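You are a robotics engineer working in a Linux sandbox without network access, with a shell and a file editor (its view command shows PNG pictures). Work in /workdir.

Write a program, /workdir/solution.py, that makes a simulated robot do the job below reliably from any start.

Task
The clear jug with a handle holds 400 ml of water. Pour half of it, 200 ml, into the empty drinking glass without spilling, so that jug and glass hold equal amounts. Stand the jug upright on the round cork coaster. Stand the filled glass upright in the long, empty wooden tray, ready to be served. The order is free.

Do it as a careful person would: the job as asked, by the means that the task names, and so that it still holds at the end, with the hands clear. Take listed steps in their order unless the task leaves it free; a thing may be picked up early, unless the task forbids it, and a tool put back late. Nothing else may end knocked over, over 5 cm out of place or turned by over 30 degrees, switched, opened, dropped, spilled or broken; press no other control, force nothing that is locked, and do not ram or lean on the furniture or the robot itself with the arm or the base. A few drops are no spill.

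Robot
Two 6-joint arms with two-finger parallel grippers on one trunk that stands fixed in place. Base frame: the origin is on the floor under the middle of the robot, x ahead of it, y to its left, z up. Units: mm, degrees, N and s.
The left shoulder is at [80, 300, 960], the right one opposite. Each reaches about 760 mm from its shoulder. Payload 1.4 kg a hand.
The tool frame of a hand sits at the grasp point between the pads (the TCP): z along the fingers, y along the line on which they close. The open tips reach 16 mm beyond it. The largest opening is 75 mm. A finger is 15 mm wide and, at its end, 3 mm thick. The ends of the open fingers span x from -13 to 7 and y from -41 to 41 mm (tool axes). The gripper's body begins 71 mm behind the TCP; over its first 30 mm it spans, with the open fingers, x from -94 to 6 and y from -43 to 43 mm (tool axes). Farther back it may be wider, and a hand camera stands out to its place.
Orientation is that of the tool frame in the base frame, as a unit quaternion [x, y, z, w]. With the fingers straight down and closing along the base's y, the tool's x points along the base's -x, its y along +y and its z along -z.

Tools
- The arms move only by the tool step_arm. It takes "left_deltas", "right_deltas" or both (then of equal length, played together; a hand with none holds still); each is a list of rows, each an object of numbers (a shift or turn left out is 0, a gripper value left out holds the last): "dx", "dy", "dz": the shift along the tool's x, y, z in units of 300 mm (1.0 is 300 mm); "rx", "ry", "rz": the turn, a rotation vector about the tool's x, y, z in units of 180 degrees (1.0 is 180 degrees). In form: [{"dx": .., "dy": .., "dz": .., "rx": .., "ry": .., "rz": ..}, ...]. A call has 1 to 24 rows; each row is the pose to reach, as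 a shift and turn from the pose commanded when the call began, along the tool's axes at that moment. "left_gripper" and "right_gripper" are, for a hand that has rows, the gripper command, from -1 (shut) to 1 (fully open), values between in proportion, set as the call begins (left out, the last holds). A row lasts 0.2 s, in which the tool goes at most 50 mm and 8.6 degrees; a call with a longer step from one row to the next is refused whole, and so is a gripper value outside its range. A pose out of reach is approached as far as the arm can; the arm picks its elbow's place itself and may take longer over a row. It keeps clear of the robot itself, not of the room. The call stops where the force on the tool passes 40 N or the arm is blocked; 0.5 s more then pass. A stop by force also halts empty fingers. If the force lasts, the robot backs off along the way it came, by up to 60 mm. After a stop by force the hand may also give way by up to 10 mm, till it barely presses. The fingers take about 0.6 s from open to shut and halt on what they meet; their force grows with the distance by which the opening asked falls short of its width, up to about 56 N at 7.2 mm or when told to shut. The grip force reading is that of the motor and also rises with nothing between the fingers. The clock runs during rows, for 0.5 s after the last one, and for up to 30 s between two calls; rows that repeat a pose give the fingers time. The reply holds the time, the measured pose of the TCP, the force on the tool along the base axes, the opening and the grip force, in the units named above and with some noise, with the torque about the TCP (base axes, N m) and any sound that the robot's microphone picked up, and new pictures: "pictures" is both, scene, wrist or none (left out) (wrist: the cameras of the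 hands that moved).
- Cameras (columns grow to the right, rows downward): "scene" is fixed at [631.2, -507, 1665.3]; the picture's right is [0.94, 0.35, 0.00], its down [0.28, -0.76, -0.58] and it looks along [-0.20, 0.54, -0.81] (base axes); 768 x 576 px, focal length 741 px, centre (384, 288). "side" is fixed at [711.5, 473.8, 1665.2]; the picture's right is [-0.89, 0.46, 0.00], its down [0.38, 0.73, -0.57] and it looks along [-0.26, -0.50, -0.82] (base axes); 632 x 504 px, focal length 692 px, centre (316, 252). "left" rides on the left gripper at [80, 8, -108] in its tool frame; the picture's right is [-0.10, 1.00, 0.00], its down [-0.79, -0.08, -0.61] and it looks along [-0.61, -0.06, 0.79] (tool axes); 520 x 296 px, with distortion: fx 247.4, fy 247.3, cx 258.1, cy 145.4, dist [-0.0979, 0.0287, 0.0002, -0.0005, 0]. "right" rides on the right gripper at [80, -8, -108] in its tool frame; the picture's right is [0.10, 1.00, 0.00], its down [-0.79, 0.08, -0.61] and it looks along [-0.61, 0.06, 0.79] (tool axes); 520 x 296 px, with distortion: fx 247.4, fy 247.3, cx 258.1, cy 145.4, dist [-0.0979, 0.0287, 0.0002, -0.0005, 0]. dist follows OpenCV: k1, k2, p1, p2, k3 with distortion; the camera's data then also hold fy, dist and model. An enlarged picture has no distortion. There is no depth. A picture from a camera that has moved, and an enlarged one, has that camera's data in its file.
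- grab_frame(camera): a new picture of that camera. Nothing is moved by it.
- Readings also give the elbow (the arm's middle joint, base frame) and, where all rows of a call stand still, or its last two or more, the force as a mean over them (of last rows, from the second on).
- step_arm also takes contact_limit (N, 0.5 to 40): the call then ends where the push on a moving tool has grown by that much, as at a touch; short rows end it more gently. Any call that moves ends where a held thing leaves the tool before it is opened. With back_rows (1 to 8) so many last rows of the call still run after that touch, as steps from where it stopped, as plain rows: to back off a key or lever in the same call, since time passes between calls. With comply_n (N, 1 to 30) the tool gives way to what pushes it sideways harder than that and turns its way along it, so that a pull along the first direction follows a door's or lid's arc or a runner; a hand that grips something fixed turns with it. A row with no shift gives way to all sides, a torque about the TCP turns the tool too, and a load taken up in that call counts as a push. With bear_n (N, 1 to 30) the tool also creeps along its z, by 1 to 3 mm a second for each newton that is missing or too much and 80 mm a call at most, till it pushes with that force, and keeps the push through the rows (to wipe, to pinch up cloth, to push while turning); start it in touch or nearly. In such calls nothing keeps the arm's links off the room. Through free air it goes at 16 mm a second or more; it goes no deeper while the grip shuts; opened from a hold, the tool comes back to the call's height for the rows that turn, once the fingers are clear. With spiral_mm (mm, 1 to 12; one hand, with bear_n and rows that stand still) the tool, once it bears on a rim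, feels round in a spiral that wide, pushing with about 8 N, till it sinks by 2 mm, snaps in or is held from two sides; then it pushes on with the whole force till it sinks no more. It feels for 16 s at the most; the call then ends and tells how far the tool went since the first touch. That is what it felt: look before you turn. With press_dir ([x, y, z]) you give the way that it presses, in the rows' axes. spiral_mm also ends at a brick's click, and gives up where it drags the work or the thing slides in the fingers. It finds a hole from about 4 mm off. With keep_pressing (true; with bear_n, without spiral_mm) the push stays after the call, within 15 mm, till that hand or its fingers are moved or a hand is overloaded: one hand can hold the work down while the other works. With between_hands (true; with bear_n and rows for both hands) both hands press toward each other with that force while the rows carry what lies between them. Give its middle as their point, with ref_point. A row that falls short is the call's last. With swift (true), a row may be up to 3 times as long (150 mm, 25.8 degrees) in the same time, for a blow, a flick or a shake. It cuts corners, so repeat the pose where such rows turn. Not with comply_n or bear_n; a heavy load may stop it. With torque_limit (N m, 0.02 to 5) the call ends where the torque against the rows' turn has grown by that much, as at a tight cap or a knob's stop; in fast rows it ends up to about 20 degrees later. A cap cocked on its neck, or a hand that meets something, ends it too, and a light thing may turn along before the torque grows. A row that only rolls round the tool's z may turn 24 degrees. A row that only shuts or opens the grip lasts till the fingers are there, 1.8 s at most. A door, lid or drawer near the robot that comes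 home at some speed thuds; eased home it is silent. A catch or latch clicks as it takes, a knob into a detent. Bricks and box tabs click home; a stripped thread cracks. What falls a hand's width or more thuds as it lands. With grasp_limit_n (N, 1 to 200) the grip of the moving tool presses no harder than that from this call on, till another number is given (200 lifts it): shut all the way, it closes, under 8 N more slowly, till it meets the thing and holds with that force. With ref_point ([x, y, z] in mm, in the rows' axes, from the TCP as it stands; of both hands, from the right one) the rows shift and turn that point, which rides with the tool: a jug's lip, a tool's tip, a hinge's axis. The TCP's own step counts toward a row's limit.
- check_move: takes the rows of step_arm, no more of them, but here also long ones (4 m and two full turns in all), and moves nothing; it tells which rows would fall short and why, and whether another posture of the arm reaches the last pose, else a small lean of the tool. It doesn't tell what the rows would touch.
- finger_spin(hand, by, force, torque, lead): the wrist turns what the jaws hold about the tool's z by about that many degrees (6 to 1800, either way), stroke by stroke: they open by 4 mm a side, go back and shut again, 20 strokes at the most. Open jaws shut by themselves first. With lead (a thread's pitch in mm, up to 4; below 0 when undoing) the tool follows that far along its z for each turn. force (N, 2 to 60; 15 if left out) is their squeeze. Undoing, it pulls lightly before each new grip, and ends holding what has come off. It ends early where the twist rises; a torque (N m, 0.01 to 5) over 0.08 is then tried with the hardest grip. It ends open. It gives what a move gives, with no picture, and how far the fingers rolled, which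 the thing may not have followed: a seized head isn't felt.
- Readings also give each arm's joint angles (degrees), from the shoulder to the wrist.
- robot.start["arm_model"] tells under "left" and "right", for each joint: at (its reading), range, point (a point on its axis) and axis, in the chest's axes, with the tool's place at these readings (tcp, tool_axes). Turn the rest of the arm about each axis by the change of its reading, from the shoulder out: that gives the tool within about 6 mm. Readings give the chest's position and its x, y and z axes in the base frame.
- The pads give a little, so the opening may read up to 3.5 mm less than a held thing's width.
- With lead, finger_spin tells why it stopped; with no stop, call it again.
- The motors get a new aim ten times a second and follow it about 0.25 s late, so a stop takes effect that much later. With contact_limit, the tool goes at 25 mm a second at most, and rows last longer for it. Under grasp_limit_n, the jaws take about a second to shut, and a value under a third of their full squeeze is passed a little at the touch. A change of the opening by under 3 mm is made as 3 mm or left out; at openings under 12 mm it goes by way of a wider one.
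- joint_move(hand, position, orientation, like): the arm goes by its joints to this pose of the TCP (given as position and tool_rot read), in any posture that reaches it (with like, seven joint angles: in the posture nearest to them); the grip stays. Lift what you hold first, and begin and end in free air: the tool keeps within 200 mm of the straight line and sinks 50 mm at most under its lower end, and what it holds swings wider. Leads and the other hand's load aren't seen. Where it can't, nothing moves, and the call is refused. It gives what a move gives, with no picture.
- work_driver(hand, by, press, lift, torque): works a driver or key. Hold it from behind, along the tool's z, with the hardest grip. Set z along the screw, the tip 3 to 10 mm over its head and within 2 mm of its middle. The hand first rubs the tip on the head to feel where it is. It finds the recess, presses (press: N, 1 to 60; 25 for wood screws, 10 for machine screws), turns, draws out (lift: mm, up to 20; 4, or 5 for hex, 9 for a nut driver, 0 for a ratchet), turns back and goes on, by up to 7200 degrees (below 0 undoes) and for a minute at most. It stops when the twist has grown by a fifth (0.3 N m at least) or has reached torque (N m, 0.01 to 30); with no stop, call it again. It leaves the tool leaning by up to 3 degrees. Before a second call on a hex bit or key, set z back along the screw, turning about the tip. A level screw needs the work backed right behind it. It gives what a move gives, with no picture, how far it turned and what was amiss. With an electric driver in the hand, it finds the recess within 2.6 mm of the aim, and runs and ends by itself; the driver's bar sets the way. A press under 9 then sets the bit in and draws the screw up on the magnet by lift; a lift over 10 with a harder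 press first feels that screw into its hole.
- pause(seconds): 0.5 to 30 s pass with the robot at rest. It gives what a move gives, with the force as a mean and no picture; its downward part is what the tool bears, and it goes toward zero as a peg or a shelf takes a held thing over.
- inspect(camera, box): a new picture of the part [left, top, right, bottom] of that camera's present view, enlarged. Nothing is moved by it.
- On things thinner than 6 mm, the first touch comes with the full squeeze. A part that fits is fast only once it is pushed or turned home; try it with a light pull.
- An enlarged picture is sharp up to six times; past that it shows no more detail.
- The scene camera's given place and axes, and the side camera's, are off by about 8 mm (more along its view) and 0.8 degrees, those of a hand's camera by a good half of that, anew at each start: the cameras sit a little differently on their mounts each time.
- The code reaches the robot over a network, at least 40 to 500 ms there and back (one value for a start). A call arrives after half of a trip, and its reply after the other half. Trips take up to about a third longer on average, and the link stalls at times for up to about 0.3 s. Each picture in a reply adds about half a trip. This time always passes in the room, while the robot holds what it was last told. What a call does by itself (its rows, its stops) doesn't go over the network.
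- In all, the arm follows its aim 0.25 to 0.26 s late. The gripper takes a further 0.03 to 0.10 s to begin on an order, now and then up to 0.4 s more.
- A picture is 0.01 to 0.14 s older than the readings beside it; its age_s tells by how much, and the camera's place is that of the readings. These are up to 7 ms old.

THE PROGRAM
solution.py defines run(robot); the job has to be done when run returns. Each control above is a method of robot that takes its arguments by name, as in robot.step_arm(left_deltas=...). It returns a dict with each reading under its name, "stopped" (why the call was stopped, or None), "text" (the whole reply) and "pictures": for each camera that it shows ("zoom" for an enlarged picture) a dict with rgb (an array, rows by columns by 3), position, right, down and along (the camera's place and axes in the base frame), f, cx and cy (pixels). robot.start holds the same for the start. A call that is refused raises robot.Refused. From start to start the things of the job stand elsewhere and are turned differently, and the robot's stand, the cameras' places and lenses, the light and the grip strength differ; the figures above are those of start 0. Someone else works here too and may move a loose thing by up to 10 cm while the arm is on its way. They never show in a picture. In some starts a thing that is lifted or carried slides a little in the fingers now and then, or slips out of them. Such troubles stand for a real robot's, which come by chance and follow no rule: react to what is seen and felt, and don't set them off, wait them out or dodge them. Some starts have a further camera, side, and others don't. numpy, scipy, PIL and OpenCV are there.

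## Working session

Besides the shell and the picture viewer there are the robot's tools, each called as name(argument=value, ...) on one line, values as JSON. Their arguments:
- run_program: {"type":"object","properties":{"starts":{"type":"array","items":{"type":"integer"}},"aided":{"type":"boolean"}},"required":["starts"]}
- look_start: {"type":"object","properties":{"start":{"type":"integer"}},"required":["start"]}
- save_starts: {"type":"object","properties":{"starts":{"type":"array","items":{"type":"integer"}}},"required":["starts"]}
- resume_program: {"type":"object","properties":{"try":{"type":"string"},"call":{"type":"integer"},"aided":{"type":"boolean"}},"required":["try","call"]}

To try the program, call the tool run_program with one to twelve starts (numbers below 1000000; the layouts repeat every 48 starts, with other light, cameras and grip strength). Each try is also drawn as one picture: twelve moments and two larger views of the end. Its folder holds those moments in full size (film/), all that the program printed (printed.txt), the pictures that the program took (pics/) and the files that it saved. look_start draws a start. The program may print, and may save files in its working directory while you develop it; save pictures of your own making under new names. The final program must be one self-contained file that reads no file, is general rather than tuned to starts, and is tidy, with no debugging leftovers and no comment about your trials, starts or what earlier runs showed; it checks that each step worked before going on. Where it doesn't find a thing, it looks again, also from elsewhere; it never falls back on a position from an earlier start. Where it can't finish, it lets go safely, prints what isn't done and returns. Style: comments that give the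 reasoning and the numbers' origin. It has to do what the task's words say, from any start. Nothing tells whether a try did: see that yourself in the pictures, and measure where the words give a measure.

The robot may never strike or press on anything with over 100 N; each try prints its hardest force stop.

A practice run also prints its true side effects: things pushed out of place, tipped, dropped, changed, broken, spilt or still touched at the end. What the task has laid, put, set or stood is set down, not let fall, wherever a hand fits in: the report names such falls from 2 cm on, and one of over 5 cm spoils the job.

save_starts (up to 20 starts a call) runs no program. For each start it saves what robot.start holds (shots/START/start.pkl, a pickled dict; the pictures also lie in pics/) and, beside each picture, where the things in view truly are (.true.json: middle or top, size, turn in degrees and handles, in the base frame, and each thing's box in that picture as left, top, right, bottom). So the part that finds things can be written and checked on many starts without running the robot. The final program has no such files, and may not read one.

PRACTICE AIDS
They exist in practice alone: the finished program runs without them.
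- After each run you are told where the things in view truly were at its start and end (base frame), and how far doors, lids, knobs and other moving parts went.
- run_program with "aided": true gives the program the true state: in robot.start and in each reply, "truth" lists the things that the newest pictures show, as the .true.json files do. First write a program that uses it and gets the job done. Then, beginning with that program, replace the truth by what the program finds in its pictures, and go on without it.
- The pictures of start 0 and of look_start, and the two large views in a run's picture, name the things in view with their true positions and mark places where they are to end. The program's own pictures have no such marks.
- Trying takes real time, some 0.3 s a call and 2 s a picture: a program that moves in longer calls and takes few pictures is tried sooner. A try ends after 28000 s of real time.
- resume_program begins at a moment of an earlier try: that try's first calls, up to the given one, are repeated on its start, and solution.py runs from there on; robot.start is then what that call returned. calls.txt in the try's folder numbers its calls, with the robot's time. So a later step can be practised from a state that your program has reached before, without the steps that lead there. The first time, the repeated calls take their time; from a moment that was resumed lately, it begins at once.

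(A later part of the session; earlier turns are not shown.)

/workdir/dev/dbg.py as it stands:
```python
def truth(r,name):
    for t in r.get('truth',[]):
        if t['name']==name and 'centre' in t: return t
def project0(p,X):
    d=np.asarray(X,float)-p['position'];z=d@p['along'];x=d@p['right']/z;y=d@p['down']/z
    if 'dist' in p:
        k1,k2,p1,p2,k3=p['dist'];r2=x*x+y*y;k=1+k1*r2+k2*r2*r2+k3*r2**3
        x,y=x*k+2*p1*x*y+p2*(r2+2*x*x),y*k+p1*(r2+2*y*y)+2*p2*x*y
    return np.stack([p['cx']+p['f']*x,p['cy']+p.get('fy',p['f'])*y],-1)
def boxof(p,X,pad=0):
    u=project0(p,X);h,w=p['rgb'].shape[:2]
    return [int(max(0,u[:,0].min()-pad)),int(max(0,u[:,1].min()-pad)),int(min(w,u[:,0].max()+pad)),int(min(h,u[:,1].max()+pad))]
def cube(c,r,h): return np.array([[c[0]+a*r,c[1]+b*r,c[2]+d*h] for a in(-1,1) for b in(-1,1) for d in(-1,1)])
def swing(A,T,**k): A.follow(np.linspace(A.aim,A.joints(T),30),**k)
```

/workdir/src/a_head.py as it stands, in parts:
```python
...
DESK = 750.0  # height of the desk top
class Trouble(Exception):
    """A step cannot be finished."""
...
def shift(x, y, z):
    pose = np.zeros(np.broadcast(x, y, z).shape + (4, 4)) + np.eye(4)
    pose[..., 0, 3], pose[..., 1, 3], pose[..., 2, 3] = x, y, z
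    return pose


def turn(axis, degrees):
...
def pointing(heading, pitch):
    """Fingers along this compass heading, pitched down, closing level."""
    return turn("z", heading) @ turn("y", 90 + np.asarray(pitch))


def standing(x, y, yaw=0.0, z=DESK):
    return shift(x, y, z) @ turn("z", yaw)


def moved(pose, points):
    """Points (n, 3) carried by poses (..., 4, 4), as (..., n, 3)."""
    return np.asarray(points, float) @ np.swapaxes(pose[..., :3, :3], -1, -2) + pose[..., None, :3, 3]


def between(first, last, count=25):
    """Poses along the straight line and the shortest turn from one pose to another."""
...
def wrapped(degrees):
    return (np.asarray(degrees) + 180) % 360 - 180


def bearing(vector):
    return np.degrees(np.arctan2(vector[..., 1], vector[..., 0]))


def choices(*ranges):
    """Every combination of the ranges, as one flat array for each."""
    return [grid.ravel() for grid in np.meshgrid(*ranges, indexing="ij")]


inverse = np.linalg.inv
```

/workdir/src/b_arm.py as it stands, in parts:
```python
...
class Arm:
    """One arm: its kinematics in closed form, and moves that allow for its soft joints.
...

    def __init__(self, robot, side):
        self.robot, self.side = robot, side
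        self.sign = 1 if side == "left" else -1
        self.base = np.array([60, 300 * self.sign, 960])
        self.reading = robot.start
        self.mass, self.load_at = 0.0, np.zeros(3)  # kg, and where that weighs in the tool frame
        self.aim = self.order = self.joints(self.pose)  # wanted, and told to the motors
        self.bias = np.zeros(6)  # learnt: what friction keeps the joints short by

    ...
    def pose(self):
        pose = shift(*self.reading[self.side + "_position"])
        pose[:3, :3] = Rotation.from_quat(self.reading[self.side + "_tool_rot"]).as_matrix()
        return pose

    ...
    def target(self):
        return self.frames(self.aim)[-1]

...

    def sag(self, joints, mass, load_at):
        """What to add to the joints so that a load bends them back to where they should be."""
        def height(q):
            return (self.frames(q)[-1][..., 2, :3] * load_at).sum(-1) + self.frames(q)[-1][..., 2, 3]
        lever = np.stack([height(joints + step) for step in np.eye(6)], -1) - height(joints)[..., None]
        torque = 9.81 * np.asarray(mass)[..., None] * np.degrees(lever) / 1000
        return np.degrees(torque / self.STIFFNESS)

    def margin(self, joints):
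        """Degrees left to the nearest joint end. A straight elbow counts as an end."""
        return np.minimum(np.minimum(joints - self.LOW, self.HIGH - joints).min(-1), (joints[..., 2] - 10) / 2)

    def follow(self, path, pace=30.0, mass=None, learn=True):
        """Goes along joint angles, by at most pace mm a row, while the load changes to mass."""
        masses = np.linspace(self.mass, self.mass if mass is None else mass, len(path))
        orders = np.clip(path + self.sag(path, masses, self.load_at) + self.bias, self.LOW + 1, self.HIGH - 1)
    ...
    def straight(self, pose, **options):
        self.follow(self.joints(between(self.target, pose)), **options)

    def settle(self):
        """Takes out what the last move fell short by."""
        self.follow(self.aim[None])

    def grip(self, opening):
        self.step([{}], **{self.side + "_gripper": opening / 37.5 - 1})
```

```bash
cd /workdir; python - <<'E'
s=open('src/b_arm.py').read()
old=s[s.index("    def sag(self"):s.index("    def margin(self")]
new='''    def sag(self, joints, mass, load_at):
        """What to add to the joints so that a load bends them back to where they should be."""
        frames = self.frames(joints)
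        load = (frames[-1][..., :3, :3] @ load_at[..., None])[..., 0] + frames[-1][..., :3, 3]
        levers = [sign * np.cross(frame[..., :3, axis], load - frame[..., :3, 3])[..., 2]
                  for frame, axis, sign in zip(frames, (2, 1, 1, 1, 2, 2), (1, -1, 1, 1, 1, 1))]
        return np.degrees(9.81e-3 * np.asarray(mass)[..., None] * np.stack(levers, -1) / self.STIFFNESS)

    def balls(self, joints):
        """Centres of the balls that stand for the hand and forearm; their radii are RADII."""
        frames = self.frames(joints)
        forearm = moved(frames[2], [[x, 0, 0] for x in (0, 85, 170, self.FORE)])
        return np.concatenate([moved(frames[-1], self.HAND[:, :3]), forearm], -2)

'''
s=s.replace(old,new)
s=s.replace('''
    def __init__(self, robot, side):''','''    # x, y, z and radius in the tool frame: fingers, body, motor, camera and its rod, wrist
    HAND = np.array([*([x, side * y, z, r] for side in (-1, 1) for x, y, z, r in
                       ((-3, 30, 4, 14), (-20, 28, -30, 27), (-20, 25, -85, 32), (-65, 22, -85, 34))),
                     [-95, 0, -135, 38], [87, 0, -117, 27], [35, 0, -135, 20], [-44, 0, -160, 48]])
    RADII = np.r_[HAND[:, 3], 52, 42, 42, 48]

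    def __init__(self, robot, side):''')
open('src/b_arm.py','w').write(s)
E
cat > src/c_plan.py <<'E'

# ---------------------------------------------------------------- planning

# What the hands keep clear of, as upright blocks with round corners in each thing's own frame:
# middle along x, half length, half width, corner radius, height. The jug's handle is on its +x side.
BLOCKS = {"jug": [(0, 0, 0, 47, 168), (50, 27, 0, 10, 158), (-40, 0, 0, 14, 168)],
          "glass": [(0, 0, 0, 40, 92)], "coaster": [(0, 0, 0, 50, 6)], "tray": [(0, 125, 65, 0, 40)]}


def ring(radius, z, count=12):
    angle = np.arange(count) * 2 * np.pi / count
    return np.c_[radius * np.cos(angle), radius * np.sin(angle), np.full(count, z)]


LIP = np.array([-52.0, 0, 167])  # the tip of the jug's spout
HULLS = {"jug": np.vstack([ring(44, 0), ring(46, 45), ring(42, 95), ring(38, 166), LIP, [85, 0, 110], [70, 0, 70]]),
         "glass": np.vstack([ring(37, 0), ring(40, 92)])}
WEIGHS_AT = {"jug": np.array([3, 0, 55, 1]), "glass": np.array([0, 0, 36, 1])}

# The square-on grip on the handle: one finger through the loop, the bar between the pads.
# Pouring is then a roll of the wrist. A steeper hand jams under the handle's arch, and a
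# flatter one brings the hand's camera down on the desk.
HANDLE_GRIP = shift(78, 0, 101) @ pointing(90, 15) @ shift(0, 0, 6)

# The robot takes an arm for blocked when it hangs some 70 mm from its order, and then lets
# it sink by that much. So loads are only carried in postures that sag clearly less.
MOST_SAG = 66.0
GOOD = 12.0  # room, in mm or degrees, that covers the arms' own errors


def rim_grip(name, heading, pitch, side):
    """A pinch of the wall at the rim, in the vessel's frame: both are wider than the jaws open.

    The glass is pinched shallowly, so that the finger inside stays above the water.
    """
    radius, height = {"jug": (34.5, 154), "glass": (35.5, 87)}[name]
    return turn("z", heading) @ shift(0, side * radius, height) @ pointing(0, pitch)


def pouring(glass, heading, tilt, floor):
    """The jug on its way to pour toward a heading: it tips as it nears the glass.

    From 50 degrees on, well before water comes, the lip stays 14 mm short of the glass's middle,
    which leaves room for the arc of the stream, and 20 mm over its rim, unless the jug's foot
    would then be lower than floor.
    """
    short = 14 + 1.4 * np.maximum(50 - tilt, 0)
    lean = np.radians(tilt)
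    height = np.maximum(glass[2, 3] + 112, floor + 167 * np.cos(lean) - 9 * np.sin(lean))
    return (standing(glass[0, 3], glass[1, 3], heading + 180, 0) @ shift(short, 0, height)
            @ turn("y", -tilt) @ shift(*-LIP))


def carrying(start, goal, swing, bulge, lift, count):
    """An upright thing's poses from over start to over goal, on a bowed line, turning by swing."""
    share = np.linspace(0, 1, count)
    way = goal[..., :3, 3] - start[:3, 3]
    aside = np.asarray(bulge)[..., None] * np.sin(np.pi * share) / np.hypot(way[..., :1], way[..., 1:2]).clip(50)
    return standing(start[0, 3] + share * way[..., :1] - aside * way[..., 1:2],
                    start[1, 3] + share * way[..., 1:2] + aside * way[..., :1],
                    bearing(start[:3, 0]) + np.asarray(swing)[..., None] * share, DESK + lift)


class Planner:
    """Rates candidate moves by the least room they leave, and picks among them."""

    def __init__(self, arms, places):
        self.arms, self.places = arms, places

    def gap(self, points, radii, skip):
        """Least distance from balls to the things on the desk."""
        least = np.full(points.shape[:-2], np.inf)
        for name, place in self.places.items():
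            if name not in skip:
                local = moved(inverse(place), points)
                for middle, length, width, corner, height in BLOCKS[name]:
                    out = np.hypot((abs(local[..., 0] - middle) - length).clip(0),
                                   (abs(local[..., 1]) - width).clip(0)) - corner
                    up = local[..., 2] - height
                    distance = np.where((out > 0) & (up > 0), np.hypot(out, up), np.maximum(out, up))
                    least = np.minimum(least, (distance - radii).min(-1))
        return least

    def room(self, arm, joints, skip=(), others=None):
        """Room of a hand at these joints: to the joints' ends, the desk, the things, the other arm.

        The robot cuts moves short that bring its arms near each other, so they stay 25 mm apart.
        """
        balls = arm.balls(joints)
        if others is None:
            others = next(other.balls(other.aim) for other in self.arms if other is not arm)
        others = others.reshape(-1, 3)
        squares = (balls ** 2).sum(-1)[..., None] + (others ** 2).sum(-1) - 2 * balls @ others.T
        apart = np.sqrt(squares.clip(0)) - Arm.RADII[:, None] - np.resize(Arm.RADII, len(others))
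        return np.minimum.reduce([arm.margin(joints), (balls[..., 2] - Arm.RADII).min(-1) - DESK,
                                  self.gap(balls, Arm.RADII, skip), apart.min((-1, -2)) - 25])

    def loaded(self, arm, name, mass, poses, grip, skip=()):
        """The same for a hand that holds a thing at these poses, with its sag and its own room."""
        hand = poses @ grip
        joints = arm.joints(hand)
        orders = joints + arm.sag(joints, mass, (inverse(grip) @ WEIGHS_AT[name])[..., :3])
        sag = np.linalg.norm(arm.frames(orders)[-1][..., :3, 3] - hand[..., :3, 3], axis=-1)
        return np.minimum.reduce([self.room(arm, joints, (name,)), arm.margin(orders), MOST_SAG - sag,
                                  self.gap(moved(poses, HULLS[name]), 0, (name, "coaster", *skip))])

    def handle_room(self, arm, jug, mass):
        """Room for taking the jug by its handle at these poses, or for leaving it there."""
        approach = self.room(arm, arm.joints(jug @ HANDLE_GRIP @ shift(0, 0, -60)), ("jug",))
        return np.minimum(approach, self.loaded(arm, "jug", mass, jug, HANDLE_GRIP))

    def turning(self, arm, mass, goal):
        """How to take the jug by the rim to a goal, so that its handle is then in reach, or nearer it.

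        Gives the grip and the jug's path.
        """
        jug = self.places["jug"]
        yaws = np.arange(0, 360, 5)
        handle = self.handle_room(arm, goal @ turn("z", yaws - bearing(goal[:3, 0])), mass)
        # The pinch is 90 degrees round from the hand's heading, and at least 45 from spout and handle.
        heading, pitch, side = choices(np.r_[-45:46:15, 135:226:15], np.arange(45, 81, 5), (-1, 1))
        grips = rim_grip("jug", heading, pitch, side)
        pick = self.loaded(arm, "jug", mass, shift(0, 0, 15) @ jug, grips)
        usable = np.argsort(-pick)[:60]
        index, swing, bulge = choices(usable, np.arange(-210, 211, 10), (0, -70, 70))
        paths = carrying(jug, goal, swing, bulge, 24, 7)
        room = self.loaded(arm, "jug", mass, paths, grips[index][:, None]).min(-1)
        ends = bearing(jug[:3, 0]) + swing
        then = np.interp(ends, yaws, handle, period=360)
        left_to_turn = abs(wrapped(ends - yaws[handle.argmax()]))
        score = (3 * np.minimum(room, GOOD) + 0.2 * np.minimum(room, 2 * GOOD) + 8 * (then > 0.8 * GOOD)
                 + 0.5 * np.clip(then, 0, 1.5 * GOOD) - 0.04 * left_to_turn - 0.02 * abs(bulge))
        best = score.argmax()
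        if room[best] < 2:
            raise Trouble("no way to carry the jug by its rim")
        return grips[index[best]], carrying(jug, goal, swing[best], bulge[best], 24, 40), (room[best], then[best], pitch[index[best]], swing[best], bulge[best])

    def pour(self, arm, mass):
        """The heading to pour toward, and the height that the jug's foot keeps on the way."""
        jug, glass = self.places["jug"], self.places["glass"]
        heading, floor = choices(np.arange(0, 360, 5), (DESK + 28, DESK + 58))
        tilts = np.array([25, 40, 50, 62, 72, 84])
        poses = pouring(glass, heading[:, None], tilts, floor[:, None])
        masses = mass - 0.2 * (tilts > 70)
        room = self.loaded(arm, "jug", masses, poses, HANDLE_GRIP).min(-1)
        usable = np.argsort(-room)[:24]
        ways = np.array([between(shift(0, 0, floor[k] - jug[2, 3]) @ jug, poses[k, 0], 8) for k in usable])
        room = np.minimum(room[usable], self.loaded(arm, "jug", mass, ways, HANDLE_GRIP).min(-1))
        return heading[usable], floor[usable], room

E
cat > dev/off.py <<'E'
import sys,pickle,json,time;sys.path.insert(0,'dev')
for f in('a_head','b_arm','c_plan'): exec(open(f'/workdir/src/{f}.py').read())
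def layout(s):
    T={};d=pickle.load(open(f'/workdir/shots/{s}/start.pkl','rb'))
    for c in d['pictures']:
        for t in json.load(open(f'/workdir/shots/{s}/pics/000_{c}.true.json'))['things']:
            if 'centre' in t or t['name'] not in T: T[t['name']]=t
    P={}
    for k,n in(('jug','water jug'),('glass','tumbler'),('coaster','coaster'),('tray','string tray')):
        c=T[n].get('centre',T[n].get('top'));P[k]=standing(c[0],c[1],T[n]['yaw'])
    P['jug']=P['jug']@shift(-17.5,0,0)
    return d,P
def setup(s):
    d,P=layout(s)
    class R: start=d
    L,A=Arm(R,'left'),Arm(R,'right')
    for a in(L,A): a.aim=a.joints(shift(250,420*a.sign,1010)@pointing(30*a.sign,60))
    return L,A,Planner([L,A],P)
if __name__=='__main__':
  for s in range(36):
    L,A,pl=setup(s);P=pl.places;t=time.time();out=[]
    for k in range(3):
        h=pl.handle_room(A,P['jug'],0.72);out.append('h%d'%h)
        if h>0.8*GOOD: break
        try: g,path,info=pl.turning(A,0.72,shift(0,0,6)@P['coaster'])
        except Trouble as e: out.append(str(e));break
        out.append(str(np.round(info).astype(int)));P['jug']=shift(0,0,756-path[-1][2,3])@path[-1]
    hd,fl,rm=pl.pour(A,0.72);k=rm.argmax();ok=hd[rm>9]
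    print(s,' '.join(out),'pour',hd[k],fl[k],rm[k].round(),(ok.min(),ok.max()) if len(ok) else None,'t%.1f'%(time.time()-t))
E
python dev/off.py
```

```text
Traceback (most recent call last):
  File "/workdir/dev/off.py", line 25, in <module>
    try: g,path,info=pl.turning(A,0.72,shift(0,0,6)@P['coaster'])
                     ~~~~~~~~~~^^^^^^^^^^^^^^^^^^^^^^^^^^^^^^^^^^
  File "<string>", line 123, in turning
  File "<string>", line 104, in loaded
ValueError: setting an array element with a sequence. The requested array has an inhomogeneous shape after 1 dimensions. The detected shape was (4,) + inhomogeneous part.
```

```bash
cd /workdir; python - <<'E'
s=open('src/c_plan.py').read()
s=s.replace('''np.minimum.reduce([arm.margin(joints), (balls[..., 2] - Arm.RADII).min(-1) - DESK,
                                  self.gap(balls, Arm.RADII, skip), apart.min((-1, -2)) - 25])''','''least(arm.margin(joints), (balls[..., 2] - Arm.RADII).min(-1) - DESK,
                     self.gap(balls, Arm.RADII, skip), apart.min((-1, -2)) - 25)''')
s=s.replace('''np.minimum.reduce([self.room(arm, joints, (name,)), arm.margin(orders), MOST_SAG - sag,
                                  self.gap(moved(poses, HULLS[name]), 0, (name, "coaster", *skip))])''','''least(self.room(arm, joints, (name,)), arm.margin(orders), MOST_SAG - sag,
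                     self.gap(moved(poses, HULLS[name]), 0, (name, "coaster", *skip)))''')
s=s.replace("least = np.full","gap = np.full").replace("least = np.minimum(least,","gap = np.minimum(gap,").replace("        return least\n","        return gap\n")
open('src/c_plan.py','w').write(s)
s=open('src/a_head.py').read()
s=s.replace("inverse = np","def least(*values):\n    return np.min(np.broadcast_arrays(*values), axis=0)\n\n\ninverse = np")
open('src/a_head.py','w').write(s)
E
python dev/off.py
```

```text
0 h-431 [ 24  25  60 -80   0] h24 pour 80 778.0 2.0 None t1.9
1 h10 pour 85 778.0 -5.0 None t0.0
2 h-543 [ 26  21  65 -60   0] h20 pour 80 778.0 6.0 None t1.3
3 h-136 [ 20  18  50 170   0] h18 pour 65 778.0 4.0 None t1.0
4 h-718 [ 10  23  50 -80  70] h24 pour 70 778.0 1.0 None t1.1
5 h-425 [ 16 -17  50 150   0] h-15 [25 15 60 40  0] h15 pour 85 778.0 7.0 None t1.8
6 h-457 [  22   21   60 -110    0] h21 pour 75 778.0 4.0 None t0.8
7 h-499 [ 12  16  45 160  70] h16 pour 95 778.0 5.0 None t0.8
8 h-173 [ 14  24  50 140   0] h23 pour 90 778.0 6.0 None t1.0
9 h13 pour 100 778.0 3.0 None t0.0
10 h-516 [  15   25   55 -110    0] h24 pour 90 778.0 2.0 None t1.1
11 h-105 [ 22  19  60 -60   0] h18 pour 75 778.0 4.0 None t1.5
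12 h-61 [ 32  15  65 -40   0] h15 pour 185 808.0 12.0 (np.int64(180), np.int64(190)) t1.2
13 h-467 [ 15  15  55 120   0] h15 pour 90 778.0 14.0 (np.int64(85), np.int64(90)) t1.2
14 h-6 [21 22 55 30  0] h22 pour 75 778.0 1.0 None t1.5
15 h-26 [ 14  25  55 -20   0] h24 pour 85 778.0 1.0 None t1.4
16 h-512 [ 29  16  60 -70   0] h16 pour 80 778.0 2.0 None t1.1
17 h-499 [  14   17   50 -110    0] h16 pour 80 778.0 3.0 None t0.9
18 h0 [27 21 55 70  0] h21 pour 80 778.0 5.0 None t0.8
19 h18 pour 90 778.0 1.0 None t0.0
20 h0 [22 25 55 40  0] h24 pour 100 778.0 5.0 None t0.8
21 h17 pour 75 778.0 -3.0 None t0.0
22 h-387 [ 7 13 50 80  0] h13 pour 100 778.0 15.0 (np.int64(100), np.int64(105)) t1.4
23 h-51 [ 23  18  60 110   0] h19 pour 85 778.0 7.0 None t1.2
24 h-35 [ 25  15  65 130   0] h15 pour 80 778.0 7.0 None t1.1
25 h-485 [  15   17   55 -130    0] h17 pour 70 778.0 3.0 None t1.4
26 h-433 [  15   20   55 -160    0] h19 pour 85 778.0 5.0 None t1.1
27 h-58 [ 22  19  60 150   0] h18 pour 85 778.0 6.0 None t1.4
28 h-61 [ 19  21  55 140   0] h20 pour 65 778.0 3.0 None t1.1
29 h-113 [ 23  19  60 160   0] h18 pour 85 778.0 4.0 None t0.8
30 h16 pour 85 808.0 14.0 (np.int64(85), np.int64(90)) t0.0
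31 h6 [25 16 45 40  0] h16 pour 70 778.0 5.0 None t1.1
32 h15 pour 85 778.0 4.0 None t0.0
33 h12 pour 90 778.0 12.0 (np.int64(90), np.int64(95)) t0.0
34 h-572 [ 14  25  55 -40   0] h24 pour 75 778.0 5.0 None t1.1
35 h-3 [13 21 45 10  0] h21 pour 90 778.0 3.0 None t1.3
```

```bash
cd /workdir; cat > dev/off2.py <<'E'
exec(open('dev/off.py').read().split("if __name__")[0])
np.set_printoptions(linewidth=200,suppress=True,precision=0)
for s in(0,1,14,22):
    L,A,pl=setup(s);P=pl.places;P['jug']=shift(0,0,6)@P['coaster']
    print(s,P['glass'][:2,3],bearing(P['glass'][:3,3]-A.base))
    tilts=np.array([25,40,50,62,72,84])
    for h in range(60,181,15):
        poses=pouring(P['glass'],h,tilts,778);hand=poses@HANDLE_GRIP;q=A.joints(hand)
        o=q+A.sag(q,0.72-0.2*(tilts>70),(inverse(HANDLE_GRIP)@WEIGHS_AT['jug'])[:3])
        print(h,'marg',A.margin(q),'sag',np.linalg.norm(A.frames(o)[-1][:,:3,3]-hand[:,:3,3],axis=1),'room',pl.room(A,q,('jug',)),'held',pl.gap(moved(poses,HULLS['jug']),0,('jug','coaster')),'q',q[-1])
E
python dev/off2.py
```

```text
0 [485.  93.] 42.759742645855255
60 marg [  12.   -2.  -26.  -67.  -99. -137.] sag [ 34.  33.  33.  50. 153. 336.] room [  12.   -2.  -26.  -67.  -99. -137.] held [53. 43. 36. 20. 20. 20.] q [  57.  -53. -119.  239.  -78.   89.]
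75 marg [22. 16. 12.  8.  5.  2.] sag [39. 33. 32. 32. 23. 20.] room [22. 16. 12.  8.  5.  2.] held [53. 43. 36. 20. 20. 20.] q [ 56.  42.  70.  -7. -86. -63.]
90 marg [43. 35. 30. 26. 22. 19.] sag [56. 46. 41. 36. 24. 23.] room [43. 35. 30. 26. 22. 19.] held [53. 43. 36. 20. 20. 20.] q [ 54.  47.  84. -33. -69. -80.]
105 marg [43. 43. 42. 39. 38. 35.] sag [71. 64. 58. 53. 36. 33.] room [43. 43. 42. 39. 38. 35.] held [53. 43. 36. 20. 20. 20.] q [ 50.  50.  92. -39. -50. -82.]
120 marg [45. 44. 40. 37. 35. 32.] sag [79. 78. 75. 71. 49. 46.] room [45. 44. 40. 37. 35. 32.] held [53. 43. 36. 20. 20. 20.] q [ 46.  52.  96. -42. -31. -83.]
135 marg [37. 40. 41. 38. 36. 32.] sag [81. 85. 86. 86. 61. 60.] room [37. 40. 41. 38. 36. 32.] held [53. 43. 36. 20. 20. 20.] q [ 41.  53.  96. -42. -11. -84.]
150 marg [27. 32. 36. 38. 39. 34.] sag [79. 87. 90. 94. 69. 69.] room [27. 32. 36. 38. 39. 34.] held [18. 22. 23. 20. 20. 20.] q [ 36.  51.  93. -41.   9. -84.]
165 marg [11. 22. 28. 32. 35. 33.] sag [75. 84. 88. 94. 70. 72.] room [11. 22. 28. 32. 35. 33.] held [ 0.  0.  0.  6. 20. 20.] q [ 32.  47.  86. -37.  28. -85.]
180 marg [-39.   4.  17.  24.  28.  32.] sag [96. 78. 83. 89. 67. 70.] room [-39.   4.  17.  24.  28.  32.] held [ 0.  0.  0.  1. 20. 20.] q [ 30.  42.  75. -31.  45. -86.]
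1 [400. 184.] 54.91275144672384
60 marg [ -30.  -67.  -95. -120. -147. -333.] sag [ 27.  36. 137. 282. 448. 607.] room [ -30.  -67.  -95. -120. -147. -333.] held [53. 43. 36. 20. 20. 20.] q [  69.   71. -188.  435.  -66.   92.]
75 marg [  12.   10.   -8.  -53.  -93. -139.] sag [ 36.  36.  37.  44. 160. 370.] room [  12.   10.   -8.  -53.  -93. -139.] held [53. 43. 36. 20. 20. 20.] q [  69.  -56. -127.  240.  -81.   86.]
90 marg [26. 19. 15. 11.  8.  6.] sag [43. 36. 34. 32. 22. 20.] room [26. 19. 15. 11.  8.  6.] held [50. 43. 36. 20. 20. 20.] q [ 68.  40.  70. -18. -82. -73.]
105 marg [47. 39. 34. 29. 26. 23.] sag [60. 51. 45. 40. 27. 26.] room [47. 39. 34. 29. 26. 23.] held [ 9. 14. 14. 20. 20. 20.] q [ 65.  45.  82. -33. -65. -81.]
120 marg [45. 44. 43. 40. 39. 35.] sag [74. 68. 63. 58. 39. 37.] room [45. 44. 43. 40. 39. 35.] held [ 0.  0.  0.  6. 20. 20.] q [ 61.  49.  89. -38. -46. -83.]
135 marg [42. 42. 42. 38. 37. 34.] sag [82. 81. 79. 76. 53. 50.] room [42. 42. 42. 38. 37. 34.] held [ 0.  0.  0.  1. 20. 20.] q [ 57.  51.  93. -40. -27. -83.]
150 marg [33. 36. 38. 40. 38. 34.] sag [83. 88. 89. 90. 64. 63.] room [33. 36. 38. 40. 38. 34.] held [ 0.  0.  0.  1. 20. 20.] q [ 52.  50.  92. -40.  -7. -84.]
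165 marg [22. 28. 32. 35. 37. 33.] sag [80. 88. 92. 96. 71. 71.] room [22. 28. 32. 35. 37. 33.] held [ 0.  0.  0.  1. 20. 20.] q [ 48.  48.  88. -38.  12. -85.]
180 marg [-7. 16. 24. 28. 31. 33.] sag [74. 85. 90. 95. 72. 73.] room [-7. 16. 24. 28. 31. 33.] held [ 2.  2.  4. 18. 20. 20.] q [ 44.  44.  80. -34.  31. -85.]
14 [542. 123.] 41.26997348376113
60 marg [  12.   -0.  -48.  -94. -144. -353.] sag [ 40.  40.  73. 265. 507. 517.] room [  12.   -0.  -48.  -94. -144. -353.] held [53. 43. 36. 20. 20. 20.] q [  54.   74. -211.  455.  -81.   86.]
75 marg [25. 19. 15. 11.  8.  5.] sag [46. 40. 38. 37. 26. 24.] room [25. 19. 15. 11.  8.  5.] held [53. 43. 36. 20. 20. 20.] q [ 53.  28.  46.  -5. -83. -72.]
90 marg [43. 37. 33. 28. 25. 22.] sag [63. 54. 50. 45. 31. 29.] room [43. 37. 33. 28. 25. 22.] held [50. 43. 36. 20. 20. 20.] q [ 51.  35.  62. -23. -66. -81.]
105 marg [41. 38. 37. 35. 33. 31.] sag [78. 72. 67. 62. 42. 40.] room [41. 38. 37. 35. 33. 31.] held [10. 15. 15. 20. 20. 20.] q [ 47.  40.  71. -29. -47. -83.]
120 marg [35. 35. 35. 35. 34. 33.] sag [87. 86. 84. 80. 56. 54.] room [35. 35. 35. 35. 34. 33.] held [ 0.  0.  0.  6. 20. 20.] q [ 43.  42.  76. -32. -28. -83.]
135 marg [25. 28. 30. 32. 32. 33.] sag [90. 94. 95. 95. 68. 67.] room [25. 28. 30. 32. 32. 33.] held [ 0.  0.  0.  1. 20. 20.] q [ 39.  42.  76. -33.  -9. -84.]
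150 marg [ 8. 18. 23. 26. 28. 31.] sag [ 88.  96.  99. 103.  76.  76.] room [ 8. 18. 23. 26. 28. 31.] held [ 0.  0.  0.  1. 20. 20.] q [ 35.  40.  72. -30.  10. -84.]
165 marg [-49. -10.  11.  17.  22.  26.] sag [121.  89.  98. 104.  77.  79.] room [-49. -10.  11.  17.  22.  26.] held [ 0.  0.  0.  1. 20. 20.] q [ 32.  35.  62. -26.  28. -85.]
180 marg [-135.  -69.  -23.   -6.   11.   19.] sag [464. 181.  92.  98.  74.  76.] room [-135.  -69.  -23.   -6.   11.   19.] held [ 0.  0.  0.  6. 20. 20.] q [ 30.  27.  47. -18.  45. -86.]
22 [341.  86.] 53.946157978260786
60 marg [-14. -26. -35. -46. -60. -88.] sag [20. 24. 28. 33. 27. 35.] room [-14. -26. -35. -46. -60. -88.] held [53. 43. 36. 20. 20. 20.] q [ 71.  -5. -18. 190. -64.  93.]
75 marg [ 12.  10.   3. -16. -35. -58.] sag [28. 27. 27. 28. 21. 23.] room [ 12.  10.   3. -16. -35. -58.] held [53. 43. 36. 20. 20. 20.] q [ 71.  22.  35. 159. -79.  88.]
90 marg [25. 19. 14. 10.  7.  3.] sag [35. 27. 24. 23. 16. 13.] room [25. 19. 14. 10.  7.  3.] held [53. 43. 36. 20. 20. 20.] q [ 70.  61. 105. -27. -85. -67.]
105 marg [23. 29. 34. 29. 25. 21.] sag [53. 42. 35. 29. 19. 17.] room [23. 29. 34. 29. 25. 21.] held [53. 43. 36. 20. 20. 20.] q [ 67.  63. 115. -48. -67. -81.]
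120 marg [29. 31. 30. 26. 25. 22.] sag [65. 59. 53. 47. 31. 28.] room [29. 31. 30. 26. 25. 22.] held [53. 43. 36. 20. 20. 20.] q [ 62.  66. 121. -52. -47. -83.]
135 marg [37. 34. 29. 25. 23. 20.] sag [69. 70. 68. 65. 45. 41.] room [37. 34. 29. 25. 23. 20.] held [53. 43. 36. 20. 20. 20.] q [ 56.  68. 124. -54. -26. -83.]
150 marg [44. 38. 32. 27. 24. 20.] sag [67. 74. 76. 77. 56. 54.] room [44. 38. 32. 27. 24. 20.] held [53. 43. 36. 20. 20. 20.] q [ 50.  68. 123. -54.  -5. -84.]
165 marg [40. 45. 38. 31. 27. 22.] sag [63. 72. 76. 81. 60. 61.] room [40. 45. 38. 31. 27. 22.] held [53. 43. 36. 20. 20. 20.] q [ 44.  65. 119. -53.  16. -85.]
180 marg [31. 38. 42. 38. 32. 25.] sag [59. 67. 72. 78. 59. 62.] room [31. 38. 42. 38. 32. 25.] held [51. 43. 36. 20. 20. 20.] q [ 40.  61. 113. -49.  35. -85.]
```

```bash
cd /workdir; cat > dev/off2.py <<'E'
exec(open('dev/off.py').read().split("if __name__")[0])
L,A,pl=setup(0)
for tilt,z in((0,778),(0,830),(20,793),(35,803),(35,840)):
    print('tilt',tilt,'z',z,' '.join('%7d'%a for a in range(-60,46,15)))
    for r in(260,300,340,380,420,460,500):
        poses=standing(60+r,-300,np.arange(-60,46,15)-90,z)@turn('y',-tilt);hand=poses@HANDLE_GRIP;q=A.joints(hand)
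        o=q+A.sag(q,0.72,(inverse(HANDLE_GRIP)@WEIGHS_AT['jug'])[:3])
        print('%12d'%r,' '.join('%3d/%3d'%x for x in zip(np.minimum(A.margin(q),A.margin(o)),np.linalg.norm(A.frames(o)[-1][:,:3,3]-hand[:,:3,3],axis=1))))
E
python dev/off2.py
```

```text
tilt 0 z 778     -60     -45     -30     -15       0      15      30      45
         260   5/ 27  -6/ 39 -13/ 59 -13/ 54  -6/ 35   3/ 23  14/ 18   9/ 21
         300   7/ 31  -1/ 42  -7/ 55  -6/ 54   0/ 41   9/ 29  21/ 21  13/ 21
         340   9/ 34   5/ 45   0/ 57   2/ 57   8/ 47  17/ 34  28/ 25  16/ 23
         380  11/ 37  13/ 48   9/ 59  10/ 60  14/ 52  24/ 40  32/ 30  18/ 26
         420  14/ 40  22/ 52  15/ 62  13/ 64  18/ 57  27/ 45  35/ 35  20/ 30
         460  15/ 44  31/ 56  19/ 66  17/ 68  22/ 62  30/ 51  37/ 41  22/ 34
         500  17/ 48  34/ 60  24/ 70  22/ 72  26/ 66  35/ 56  39/ 46  24/ 39
tilt 0 z 830     -60     -45     -30     -15       0      15      30      45
         260   5/ 27   4/ 40  -1/ 61  -2/ 60   1/ 42   9/ 27  20/ 20   9/ 22
         300   7/ 32   6/ 45   0/ 62   1/ 62   6/ 47  14/ 32  25/ 23  13/ 23
         340   9/ 35  11/ 48   6/ 62   7/ 63  12/ 51  21/ 38  29/ 28  16/ 24
         380  11/ 38  18/ 51  14/ 64  15/ 65  20/ 55  28/ 43  32/ 32  18/ 27
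         420  14/ 41  26/ 54  22/ 66  23/ 67  28/ 59  37/ 47  35/ 37  20/ 31
         460  15/ 45  35/ 58  31/ 69  32/ 71  35/ 64  42/ 52  37/ 42  22/ 35
         500  17/ 49  36/ 62  37/ 72  35/ 74  38/ 68  45/ 58  39/ 47  24/ 40
tilt 20 z 793     -60     -45     -30     -15       0      15      30      45
         260   9/ 21   9/ 26   0/ 36  -5/ 53  -6/ 60  -3/ 47   2/ 31  13/ 21
         300   6/ 26  13/ 28   6/ 40   0/ 53   0/ 58   2/ 49   8/ 35  18/ 25
         340   6/ 29  17/ 32  13/ 43   8/ 55   7/ 59   9/ 52  16/ 39  24/ 28
         380   6/ 32  19/ 35  21/ 47  16/ 58  15/ 61  18/ 55  24/ 44  27/ 33
         420   7/ 34  22/ 39  30/ 51  25/ 61  23/ 64  26/ 59  33/ 48  30/ 37
         460   8/ 37  23/ 43  36/ 55  28/ 64  26/ 68  29/ 63  36/ 53  31/ 42
         500  10/ 41  25/ 48  39/ 59  32/ 68  30/ 72  32/ 67  39/ 58  33/ 47
tilt 35 z 803     -60     -45     -30     -15       0      15      30      45
         260   2/ 19   4/ 24  12/ 23   1/ 34  -4/ 51  -6/ 61  -4/ 49   2/ 30
         300   7/ 23   6/ 25  16/ 27   7/ 39   0/ 53  -1/ 59   0/ 50   7/ 34
         340   5/ 27   9/ 26  23/ 31  14/ 43   8/ 55   6/ 60   7/ 52  13/ 38
         380   4/ 31  12/ 29  28/ 36  22/ 47  16/ 58  14/ 62  16/ 55  21/ 42
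         420   4/ 34  14/ 32  30/ 40  30/ 51  24/ 61  22/ 64  24/ 58  30/ 46
         460   4/ 37  16/ 36  32/ 45  32/ 56  26/ 65  25/ 68  28/ 62  37/ 51
         500   5/ 41  17/ 41  34/ 50  35/ 60  29/ 69  28/ 72  31/ 66  40/ 55
tilt 35 z 840     -60     -45     -30     -15       0      15      30      45
         260  -5/ 20   4/ 25  15/ 25   7/ 36   3/ 53   1/ 62   3/ 50   9/ 32
         300   3/ 23   6/ 25  20/ 28  12/ 41   7/ 56   5/ 62   6/ 53  12/ 37
         340   5/ 27   9/ 27  24/ 33  18/ 45  13/ 58  11/ 63  12/ 55  18/ 40
         380   4/ 31  12/ 30  28/ 37  26/ 49  20/ 60  18/ 64  20/ 57  25/ 44
         420   4/ 34  14/ 33  30/ 41  34/ 53  28/ 63  26/ 67  28/ 60  33/ 48
         460   4/ 37  16/ 37  32/ 45  41/ 57  36/ 67  35/ 70  37/ 64  39/ 52
         500   5/ 41  17/ 41  34/ 50  43/ 61  38/ 70  37/ 73  40/ 68  40/ 56
```

```bash
cd /workdir; cut -c1-170 runs/012*/blk.txt; cut -c1-200 runs/008*/printed.txt | head -30; python - <<'E'
import pickle,numpy as np
np.set_printoptions(linewidth=200,suppress=True,precision=1)
for e in pickle.load(open('/workdir/runs/014_start14/log.pkl','rb'))[5:16]: print(e['qc']-e['q'],e['F'],e['M'])
E
```

```text
1  n 8 ok C-M [18.  8. 57.] 60 dq [ 0.2  1.9 -1.7 -7.  -0.   0.4] F [-2.2, -2.0, -6.5] z 852.4
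2  n 10 ok C-M [19. 11. 85.] 88 dq [ 0.1  3.8 -1.8 -9.2  0.8  3. ] F [2.8, 0.8, -9.2] z 877.1
3 still n 1 ok C-M [19. 11. 85.] 87 dq [ 0.1  3.8 -1.9 -9.1  0.7  3. ] F [3.1, 1.1, -11.8] z 877.2
4 still n 1 ok C-M [19. 11. 85.] 87 dq [ 0.1  3.8 -1.9 -9.1  0.8  3. ] F [3.3, 1.1, -10.7] z 877.2
5 still n 1 ok C-M [19. 11. 85.] 87 dq [ 0.1  3.8 -1.9 -9.1  0.8  3. ] F [3.1, 0.4, -11.6] z 877.2
6 still n 1 ok C-M [19. 11. 85.] 87 dq [ 0.1  3.8 -1.9 -9.1  0.8  3. ] F [2.0, 0.6, -11.4] z 877.2
7 still n 1 ok C-M [19. 11. 85.] 87 dq [ 0.1  3.8 -1.9 -9.1  0.8  3. ] F [3.1, -0.1, -10.4] z 877.2
8 still n 1 ok C-M [19. 11. 85.] 87 dq [ 0.   3.8 -1.9 -9.1  1.   3. ] F [3.4, 0.0, -11.4] z 877.2
9 still n 1 ok C-M [19. 11. 85.] 87 dq [ 0.   3.8 -1.9 -9.1  1.   3. ] F [2.6, 0.1, -11.3] z 877.2
10 still n 1 ok C-M [19. 11. 84.] 87 dq [ 0.1  3.7 -1.9 -9.1  0.8  3. ] F [2.7, 0.0, -11.1] z 877.3
11 still n 1 ok C-M [19. 11. 84.] 87 dq [ 0.1  3.7 -1.9 -9.1  0.8  3. ] F [3.1, 0.4, -10.5] z 877.3
12 still n 1 ok C-M [19. 11. 84.] 87 dq [ 0.1  3.7 -1.9 -9.1  0.8  3. ] F [3.3, -0.1, -11.0] z 877.3
13 up n 1 ok C-M [20. 11. 87.] 89 dq [ 0.1  4.  -1.9 -9.   0.7  3. ] F [2.7, 0.1, -12.8] z 877.3
14 up n 1 ok C-M [19. 12. 87.] 90 dq [ 0.1  4.  -1.9 -9.   0.9  3. ] F [1.5, 0.7, -13.5] z 879.4
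15 up n 1 ok C-M [19. 11. 88.] 91 dq [ 0.1  4.1 -1.9 -9.   0.8  2.9] F [1.7, 0.0, -11.8] z 880.3
16 up n 1 ok C-M [20. 11. 88.] 91 dq [ 0.   4.1 -2.  -9.1  0.9  3. ] F [2.4, 0.7, -12.6] z 881.9
17 up n 1 ok C-M [20. 11. 89.] 92 dq [ 0.   4.2 -2.  -9.2  0.9  3. ] F [2.7, 0.7, -13.5] z 883.0
18 up n 1 ok C-M [20. 12. 90.] 93 dq [ 0.1  4.3 -2.1 -9.   0.8  3. ] F [5.1, 1.1, -13.1] z 884.3
19 up n 1 ok C-M [20. 11. 89.] 91 dq [ 0.   3.9 -2.1 -9.2  0.9  3. ] F [2.0, 0.2, -12.4] z 888.1
20 up n 1 ok C-M [20. 12. 89.] 91 dq [ 0.1  3.9 -2.1 -9.2  0.8  3. ] F [0.6, -0.2, -12.2] z 890.2
21 up n 1 ok C-M [20. 11. 91.] 94 dq [ 0.1  4.2 -2.2 -9.   0.8  3.1] F [0.3, -0.2, -12.1] z 889.9
22 up n 1 ok C-M [20. 11. 91.] 94 dq [ 0.   4.2 -2.3 -9.   0.8  3. ] F [0.1, -0.9, -11.9] z 892.0
23 dn n 1 ok C-M [20. 11. 89.] 92 dq [ 0.1  3.8 -2.2 -9.4  0.8  3.1] F [1.0, 0.4, -11.3] z 892.0
24 dn n 1 ok C-M [20. 12. 87.] 90 dq [ 0.1  3.4 -2.2 -9.9  0.8  3.1] F [1.9, -0.1, -10.0] z 891.9
25 dn n 1 STOP C-M [0. 0. 0.] 0 dq [0. 0. 0. 0. 0. 0.] F [0.8, -0.2, -1.8] z 857.5
still ok C-M [22. 10. 87.] dq [ -0.    3.6  -1.7 -10.5   0.6   3.2] t 21.4
y+ 3 ok C-M [20. 15. 81.] dq [ 0.3  2.4 -2.8 -9.4  0.2  3.6] t 26.0
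y- 3 ok C-M [21.  8. 84.] dq [-0.5  3.8 -1.4 -9.8  1.7  2.7] t 30.6
y+ 8 ok C-M [20. 14. 78.] dq [ 0.2  2.3 -2.6 -9.5  0.2  3.5] t 32.8
y- 8 ok C-M [20.  6. 83.] dq [-0.4  4.1 -1.1 -9.4  0.8  2.3] t 34.9
STOP stopped in row 4 (right hand): the arm was blocked; the comm
y+ 15 STOP C-M [0. 0. 0.] dq [0. 0. 0. 0. 0. 0.] t 36.8
x+ 3 ok C-M [16. 11. 67.] dq [ 0.3  4.1 -1.  -6.8  0.2  2.5] t 47.9
STOP stopped in row 17 (right hand): the arm was blocked; the com
x- 3 STOP C-M [0. 0. 0.] dq [0. 0. 0. 0. 0. 0.] t 52.4
STOP stopped in row 8 (right hand): the arm was blocked; the comm
z+ 3 ok C-M [18.  7. 50.] dq [ 0.   2.7 -2.3 -2.8  0.2  1. ] t 61.6
STOP stopped in row 14 (right hand): the arm was blocked; the com
z- 3 STOP C-M [0. 0. 0.] dq [0. 0. 0. 0. 0. 0.] t 65.5
Traceback (most recent call last):
  File "solution.py", line 193, in run
    if rep(nm+'- %d'%v,A.go(H,mm=v,deg=v/4)): break
       ~~~^^^^^^^^^^^^^^^^^^^^^^^^^^^^^^^^^^
  File "solution.py", line 186, in rep
    if r['stopped']: lift()
                     ~~~~^^
  File "solution.py", line 182, in lift
    A.go(A.aim,mass=0.7,n=8,learn=0);A.go(H,mm=3,deg=0.5,fix=1)
    ~~~~^^^^^^^^^^^^^^^^^^^^^^^^^^^^
  File "solution.py", line 161, in go
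    r=s.follow([pose(rotv(v*k/n)@T0[:3,:3],T0[:3,3]+d*k/n) for k in range(1,n+1)],**kw)
[ 0.4  2.  -1.6 -6.1 -0.1  0.3] [-2.4, -1.7, -1.6] [-0.14, 0.18, -0.01]
[ 0.1  4.1 -1.5 -8.6  0.8  2.4] [3.3, 1.5, -11.9] [-0.41, -0.4, -0.03]
[ 0.3  3.6 -1.6 -9.2 -1.2  3.5] [0.9, -0.3, -8.6] [-0.49, -0.03, 0.07]
[ 0.1  2.4 -2.8 -9.2 -1.1  3.4] [-2.3, -2.3, -9.8] [-0.54, -0.17, -0.01]
[ 0.2  2.8 -2.7 -8.5 -1.8  1.5] [-2.6, -2.2, -6.0] [-0.42, 0.04, 0.09]
[ 0.2  2.3 -2.6 -6.8 -2.2  0.6] [-3.4, -4.3, -6.9] [-0.25, -0.09, 0.05]
[ 0.1  2.3 -2.7 -5.7 -2.5 -0. ] [-4.6, -4.7, -7.1] [-0.24, -0.03, 0.09]
[ 0.2  2.  -2.8 -5.1 -2.7 -0.9] [-2.6, -3.8, -5.9] [-0.2, 0.01, 0.06]
[ 0.2  2.2 -2.4 -5.1 -2.5 -1.6] [-5.4, -6.9, -6.3] [-0.06, -0.1, 0.03]
[ 0.3  2.1 -2.4 -4.5 -2.5 -1.6] [0.5, 1.7, -6.7] [-0.14, -0.04, -0.02]
[ 0.3  1.8 -2.4 -4.3 -2.6 -1.8] [-3.6, -5.8, -6.7] [0.06, -0.05, 0.1]
```

```bash
cd /workdir; cat > dev/e8.py <<'E'
def run(robot):
    import pickle
    A=Arm(robot,'right');J=truth(robot.start,'water jug');g=HANDLE_GRIP;log=[]
    A.straight(shift(330,-330,1000)@pointing(0,55));A.grip(32)
    O=standing(J['centre'][0],J['centre'][1],J['yaw'])@shift(-17.5,0,0)
    swing(A,shift(0,0,100)@O@g@shift(0,0,-70));A.straight(O@g@shift(0,0,-55));A.settle()
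    A.straight(O@g,pace=8);A.settle();A.grip(0)
    A.load_at=(inverse(g)@WEIGHS_AT['jug'])[:3]
    A.follow(np.array([A.aim]*9),mass=0.72,pace=6,learn=False)
    def rec(tag,ok):
        C=A.frames(A.order)[-1];D=inverse(A.pose)@C
        log.append((tag,ok,C[:3,3]-A.pose[:3,3],np.degrees(Rotation.from_matrix(D[:3,:3]).magnitude()),np.array(A.reading['right_wrist_force']),np.array(A.reading['right_ft_torque']),A.order-A.joints(A.pose),A.pose[2,3]))
    def go(T,tag,**k):
        try: A.straight(T,learn=False,**k);rec(tag,1);return True
        except Stopped as e:
            rec(tag,0);print(tag,str(e)[:70],'dev',log[-2][2].round(),log[-2][3].round(1),log[-2][4],'z',log[-2][7],'->',A.pose[2,3]);A.mass=0.3
            A.straight(shift(0,0,10)@T,mass=0.72,pace=6,learn=False);return False
    for r,off in((380,0),(380,-15),(420,-15),(460,-15),(500,-15),(500,0),(520,15),(520,-40)):
        az=17;P=standing(60+r*np.cos(np.radians(az)),-300+r*np.sin(np.radians(az)),az+off-90,750+32)
        go(P@g,(r,off,'to'),pace=12)
        for d in((0,0,1),(0,0,-1),(1,0,0),(-1,0,0),(0,1,0),(0,-1,0),(0,0,-1)):
            T=A.target
            for k in range(1,5):
                if not go(shift(*(5*k*np.array(d)))@T,(r,off,d,k),pace=20): break
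        if A.opening<5: break
    pickle.dump(log,open('log.pkl','wb'))
    A.straight(P@shift(0,0,-32)@g,pace=4,learn=False);A.follow(np.array([A.aim]*9),mass=0,pace=6,learn=False);A.grip(32);A.straight(A.target@shift(0,0,-60))
E
cat src/a_head.py src/b_arm.py src/c_plan.py dev/dbg.py dev/e8.py > solution.py
```

```text
(no output)
```

run_program(starts=[18], aided=true)

```text
start 18: the program crashed; ended at 156 s after 96 calls; force stops 0; side effects: water jug is still touched; picture: runs/020_start18/film.png
truly, at the start (base frame, mm): water jug middle [454.0, -120.0, 834.0], turned -87.0 degrees; tumbler middle [470.0, 27.0, 796.0], turned 73.0 degrees; coaster top [315.0, -76.0, 756.0], turned 112.0 degrees; string tray top [671.0, -60.0, 754.0], turned 112.0 degrees; practice notebook middle [420.0, 350.0, 758.0], turned -84.0 degrees; pencil middle [390.0, 465.0, 756.0], turned 7.0 degrees; coaster middle [315.0, -76.0, 753.0], turned 112.0 degrees; computer mouse middle [680.0, 295.0, 771.0], turned -80.0 degrees; desk lamp arm middle [627.0, 355.0, 1181.0], turned to 0.1 degrees (shut -25.0, open 30.0); string tray middle [671.0, -60.0, 770.0], turned 112.0 degrees; mahogany ukulele middle [427.0, 770.0, 789.0], turned -26.0 degrees; desk pad middle [544.0, 654.0, 751.0], turned -90.0 degrees; keyboard middle [705.0, 565.0, 765.0], turned -86.0 degrees
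truly, at the end (base frame, mm): water jug middle [473.0, -195.0, 850.0], turned -76.0 degrees; tumbler middle [470.0, 27.0, 796.0], turned 73.0 degrees; coaster top [315.0, -76.0, 756.0], turned 112.0 degrees; string tray top [671.0, -60.0, 754.0], turned 112.0 degrees; practice notebook middle [420.0, 350.0, 758.0], turned -84.0 degrees; pencil middle [390.0, 465.0, 756.0], turned 7.0 degrees; coaster middle [315.0, -76.0, 753.0], turned 112.0 degrees; string tray middle [671.0, -60.0, 770.0], turned 112.0 degrees; computer mouse middle [680.0, 295.0, 771.0], turned -80.0 degrees; desk lamp arm middle [627.0, 355.0, 1181.0], turned to 0.1 degrees (shut -25.0, open 30.0); mahogany ukulele middle [427.0, 770.0, 789.0], turned -26.0 degrees; desk pad middle [544.0, 654.0, 751.0], turned -90.0 degrees; keyboard middle [705.0, 565.0, 765.0], turned -86.0 degrees
truly, parts that move: desk lamp arm turns from -25 (shut) to 30 (open) degrees: 0.1 at the start, 0.1 to 0.1 on the way, 0.1 at the end; desk lamp button slides from 0 (shut) to 3 (open) mm: -0 at the start, -0 to -0 on the way, -0 at the end
 [25.  8. 61.] 14.2 [ 0.6  0.2 -2.9] z 868.0 -> 855.6
(420, -15, (0, 0, -1), 3) stopped in row 3 (right hand): the arm was blocked; the commanded pose dev [25.  7. 61.] 14.3 [-1.4 -0.8 -5.1] z 893.7 -> 861.0
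(420, -15, (0, 0, -1), 1) stopped in row 3 (right hand): the arm was blocked; the commanded pose dev [15.  5. 46.] 9.2 [  4.    1.3 -10. ] z 914.2 -> 862.2
(460, -15, 'to') stopped in row 6 (right hand): the arm was blocked; the commanded pose dev [0. 0. 0.] 0.0 [-0.9  1.  -4.1] z 862.2 -> 872.9
Traceback (most recent call last):
  File "solution.py", line 381, in go
    try: A.straight(T,learn=False,**k);rec(tag,1);return True
         ~~~~~~~~~~^^^^^^^^^^^^^^^^^^^
  File "solution.py", line 195, in straight
    self.follow(self.joints(between(self.target, pose)), **options)
    ~~~~~~~~~~~^^^^^^^^^^^^^^^^^^^^^^^^^^^^^^^^^^^^^^^^^^^^^^^^^^^^
  File "solution.py", line 181, in follow
    self.step([dict(zip(("dx", "dy", "dz", "rx", "ry", "rz"), row)) for row in rows.tolist()])
    ~~~~~~~~~^^^^^^^^^^^^^^^^^^^^^^^^^^^^^^^^^^^^^^^^^^^^^^^^^^^^^^^^^^^^^^^^^^^^^^^^^^^^^^^^^
  File "solution.py", line 192, in step
    raise Stopped(self.reading["stopped"])
<run_path>.Stopped: stopped in row 6 (right hand): the arm was blocked; the commanded pose is now the measured one

During handling of the above exception, another exception occurred:

Traceback (most recent call last):
  File "solution.py", line 387, in run
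    go(P@g,(r,off,'to'),pace=12)
    ~~^^^^^^^^^^^^^^^^^^^^^^^^^^
  File "solution.py", line 384, in go
    A.straight(shift(0,0,10)@T,mass=0.72,pace=6,learn=False);return False
    ~~~~~~~~~~^^^^^^^^^^^^^^^^^^^^^^^^^^^^^^^^^^^^^^^^^^^^^^
  File "solution.py", line 195, in straight
    self.follow(self.joints(between(self.target, pose)), **options)
    ~~~~~~~~~~~^^^^^^^^^^^^^^^^^^^^^^^^^^^^^^^^^^^^^^^^^^^^^^^^^^^^
  File "solution.py", line 181, in follow
    self.step([dict(zip(("dx", "dy", "dz", "rx", "ry", "rz"), row)) for row in rows.tolist()])
    ~~~~~~~~~^^^^^^^^^^^^^^^^^^^^^^^^^^^^^^^^^^^^^^^^^^^^^^^^^^^^^^^^^^^^^^^^^^^^^^^^^^^^^^^^^
  File "solution.py", line 192, in step
    raise Stopped(self.reading["stopped"])
<run_path>.Stopped: stopped in row 21 (right hand): the arm was blocked; the commanded pose is now the measured one
```

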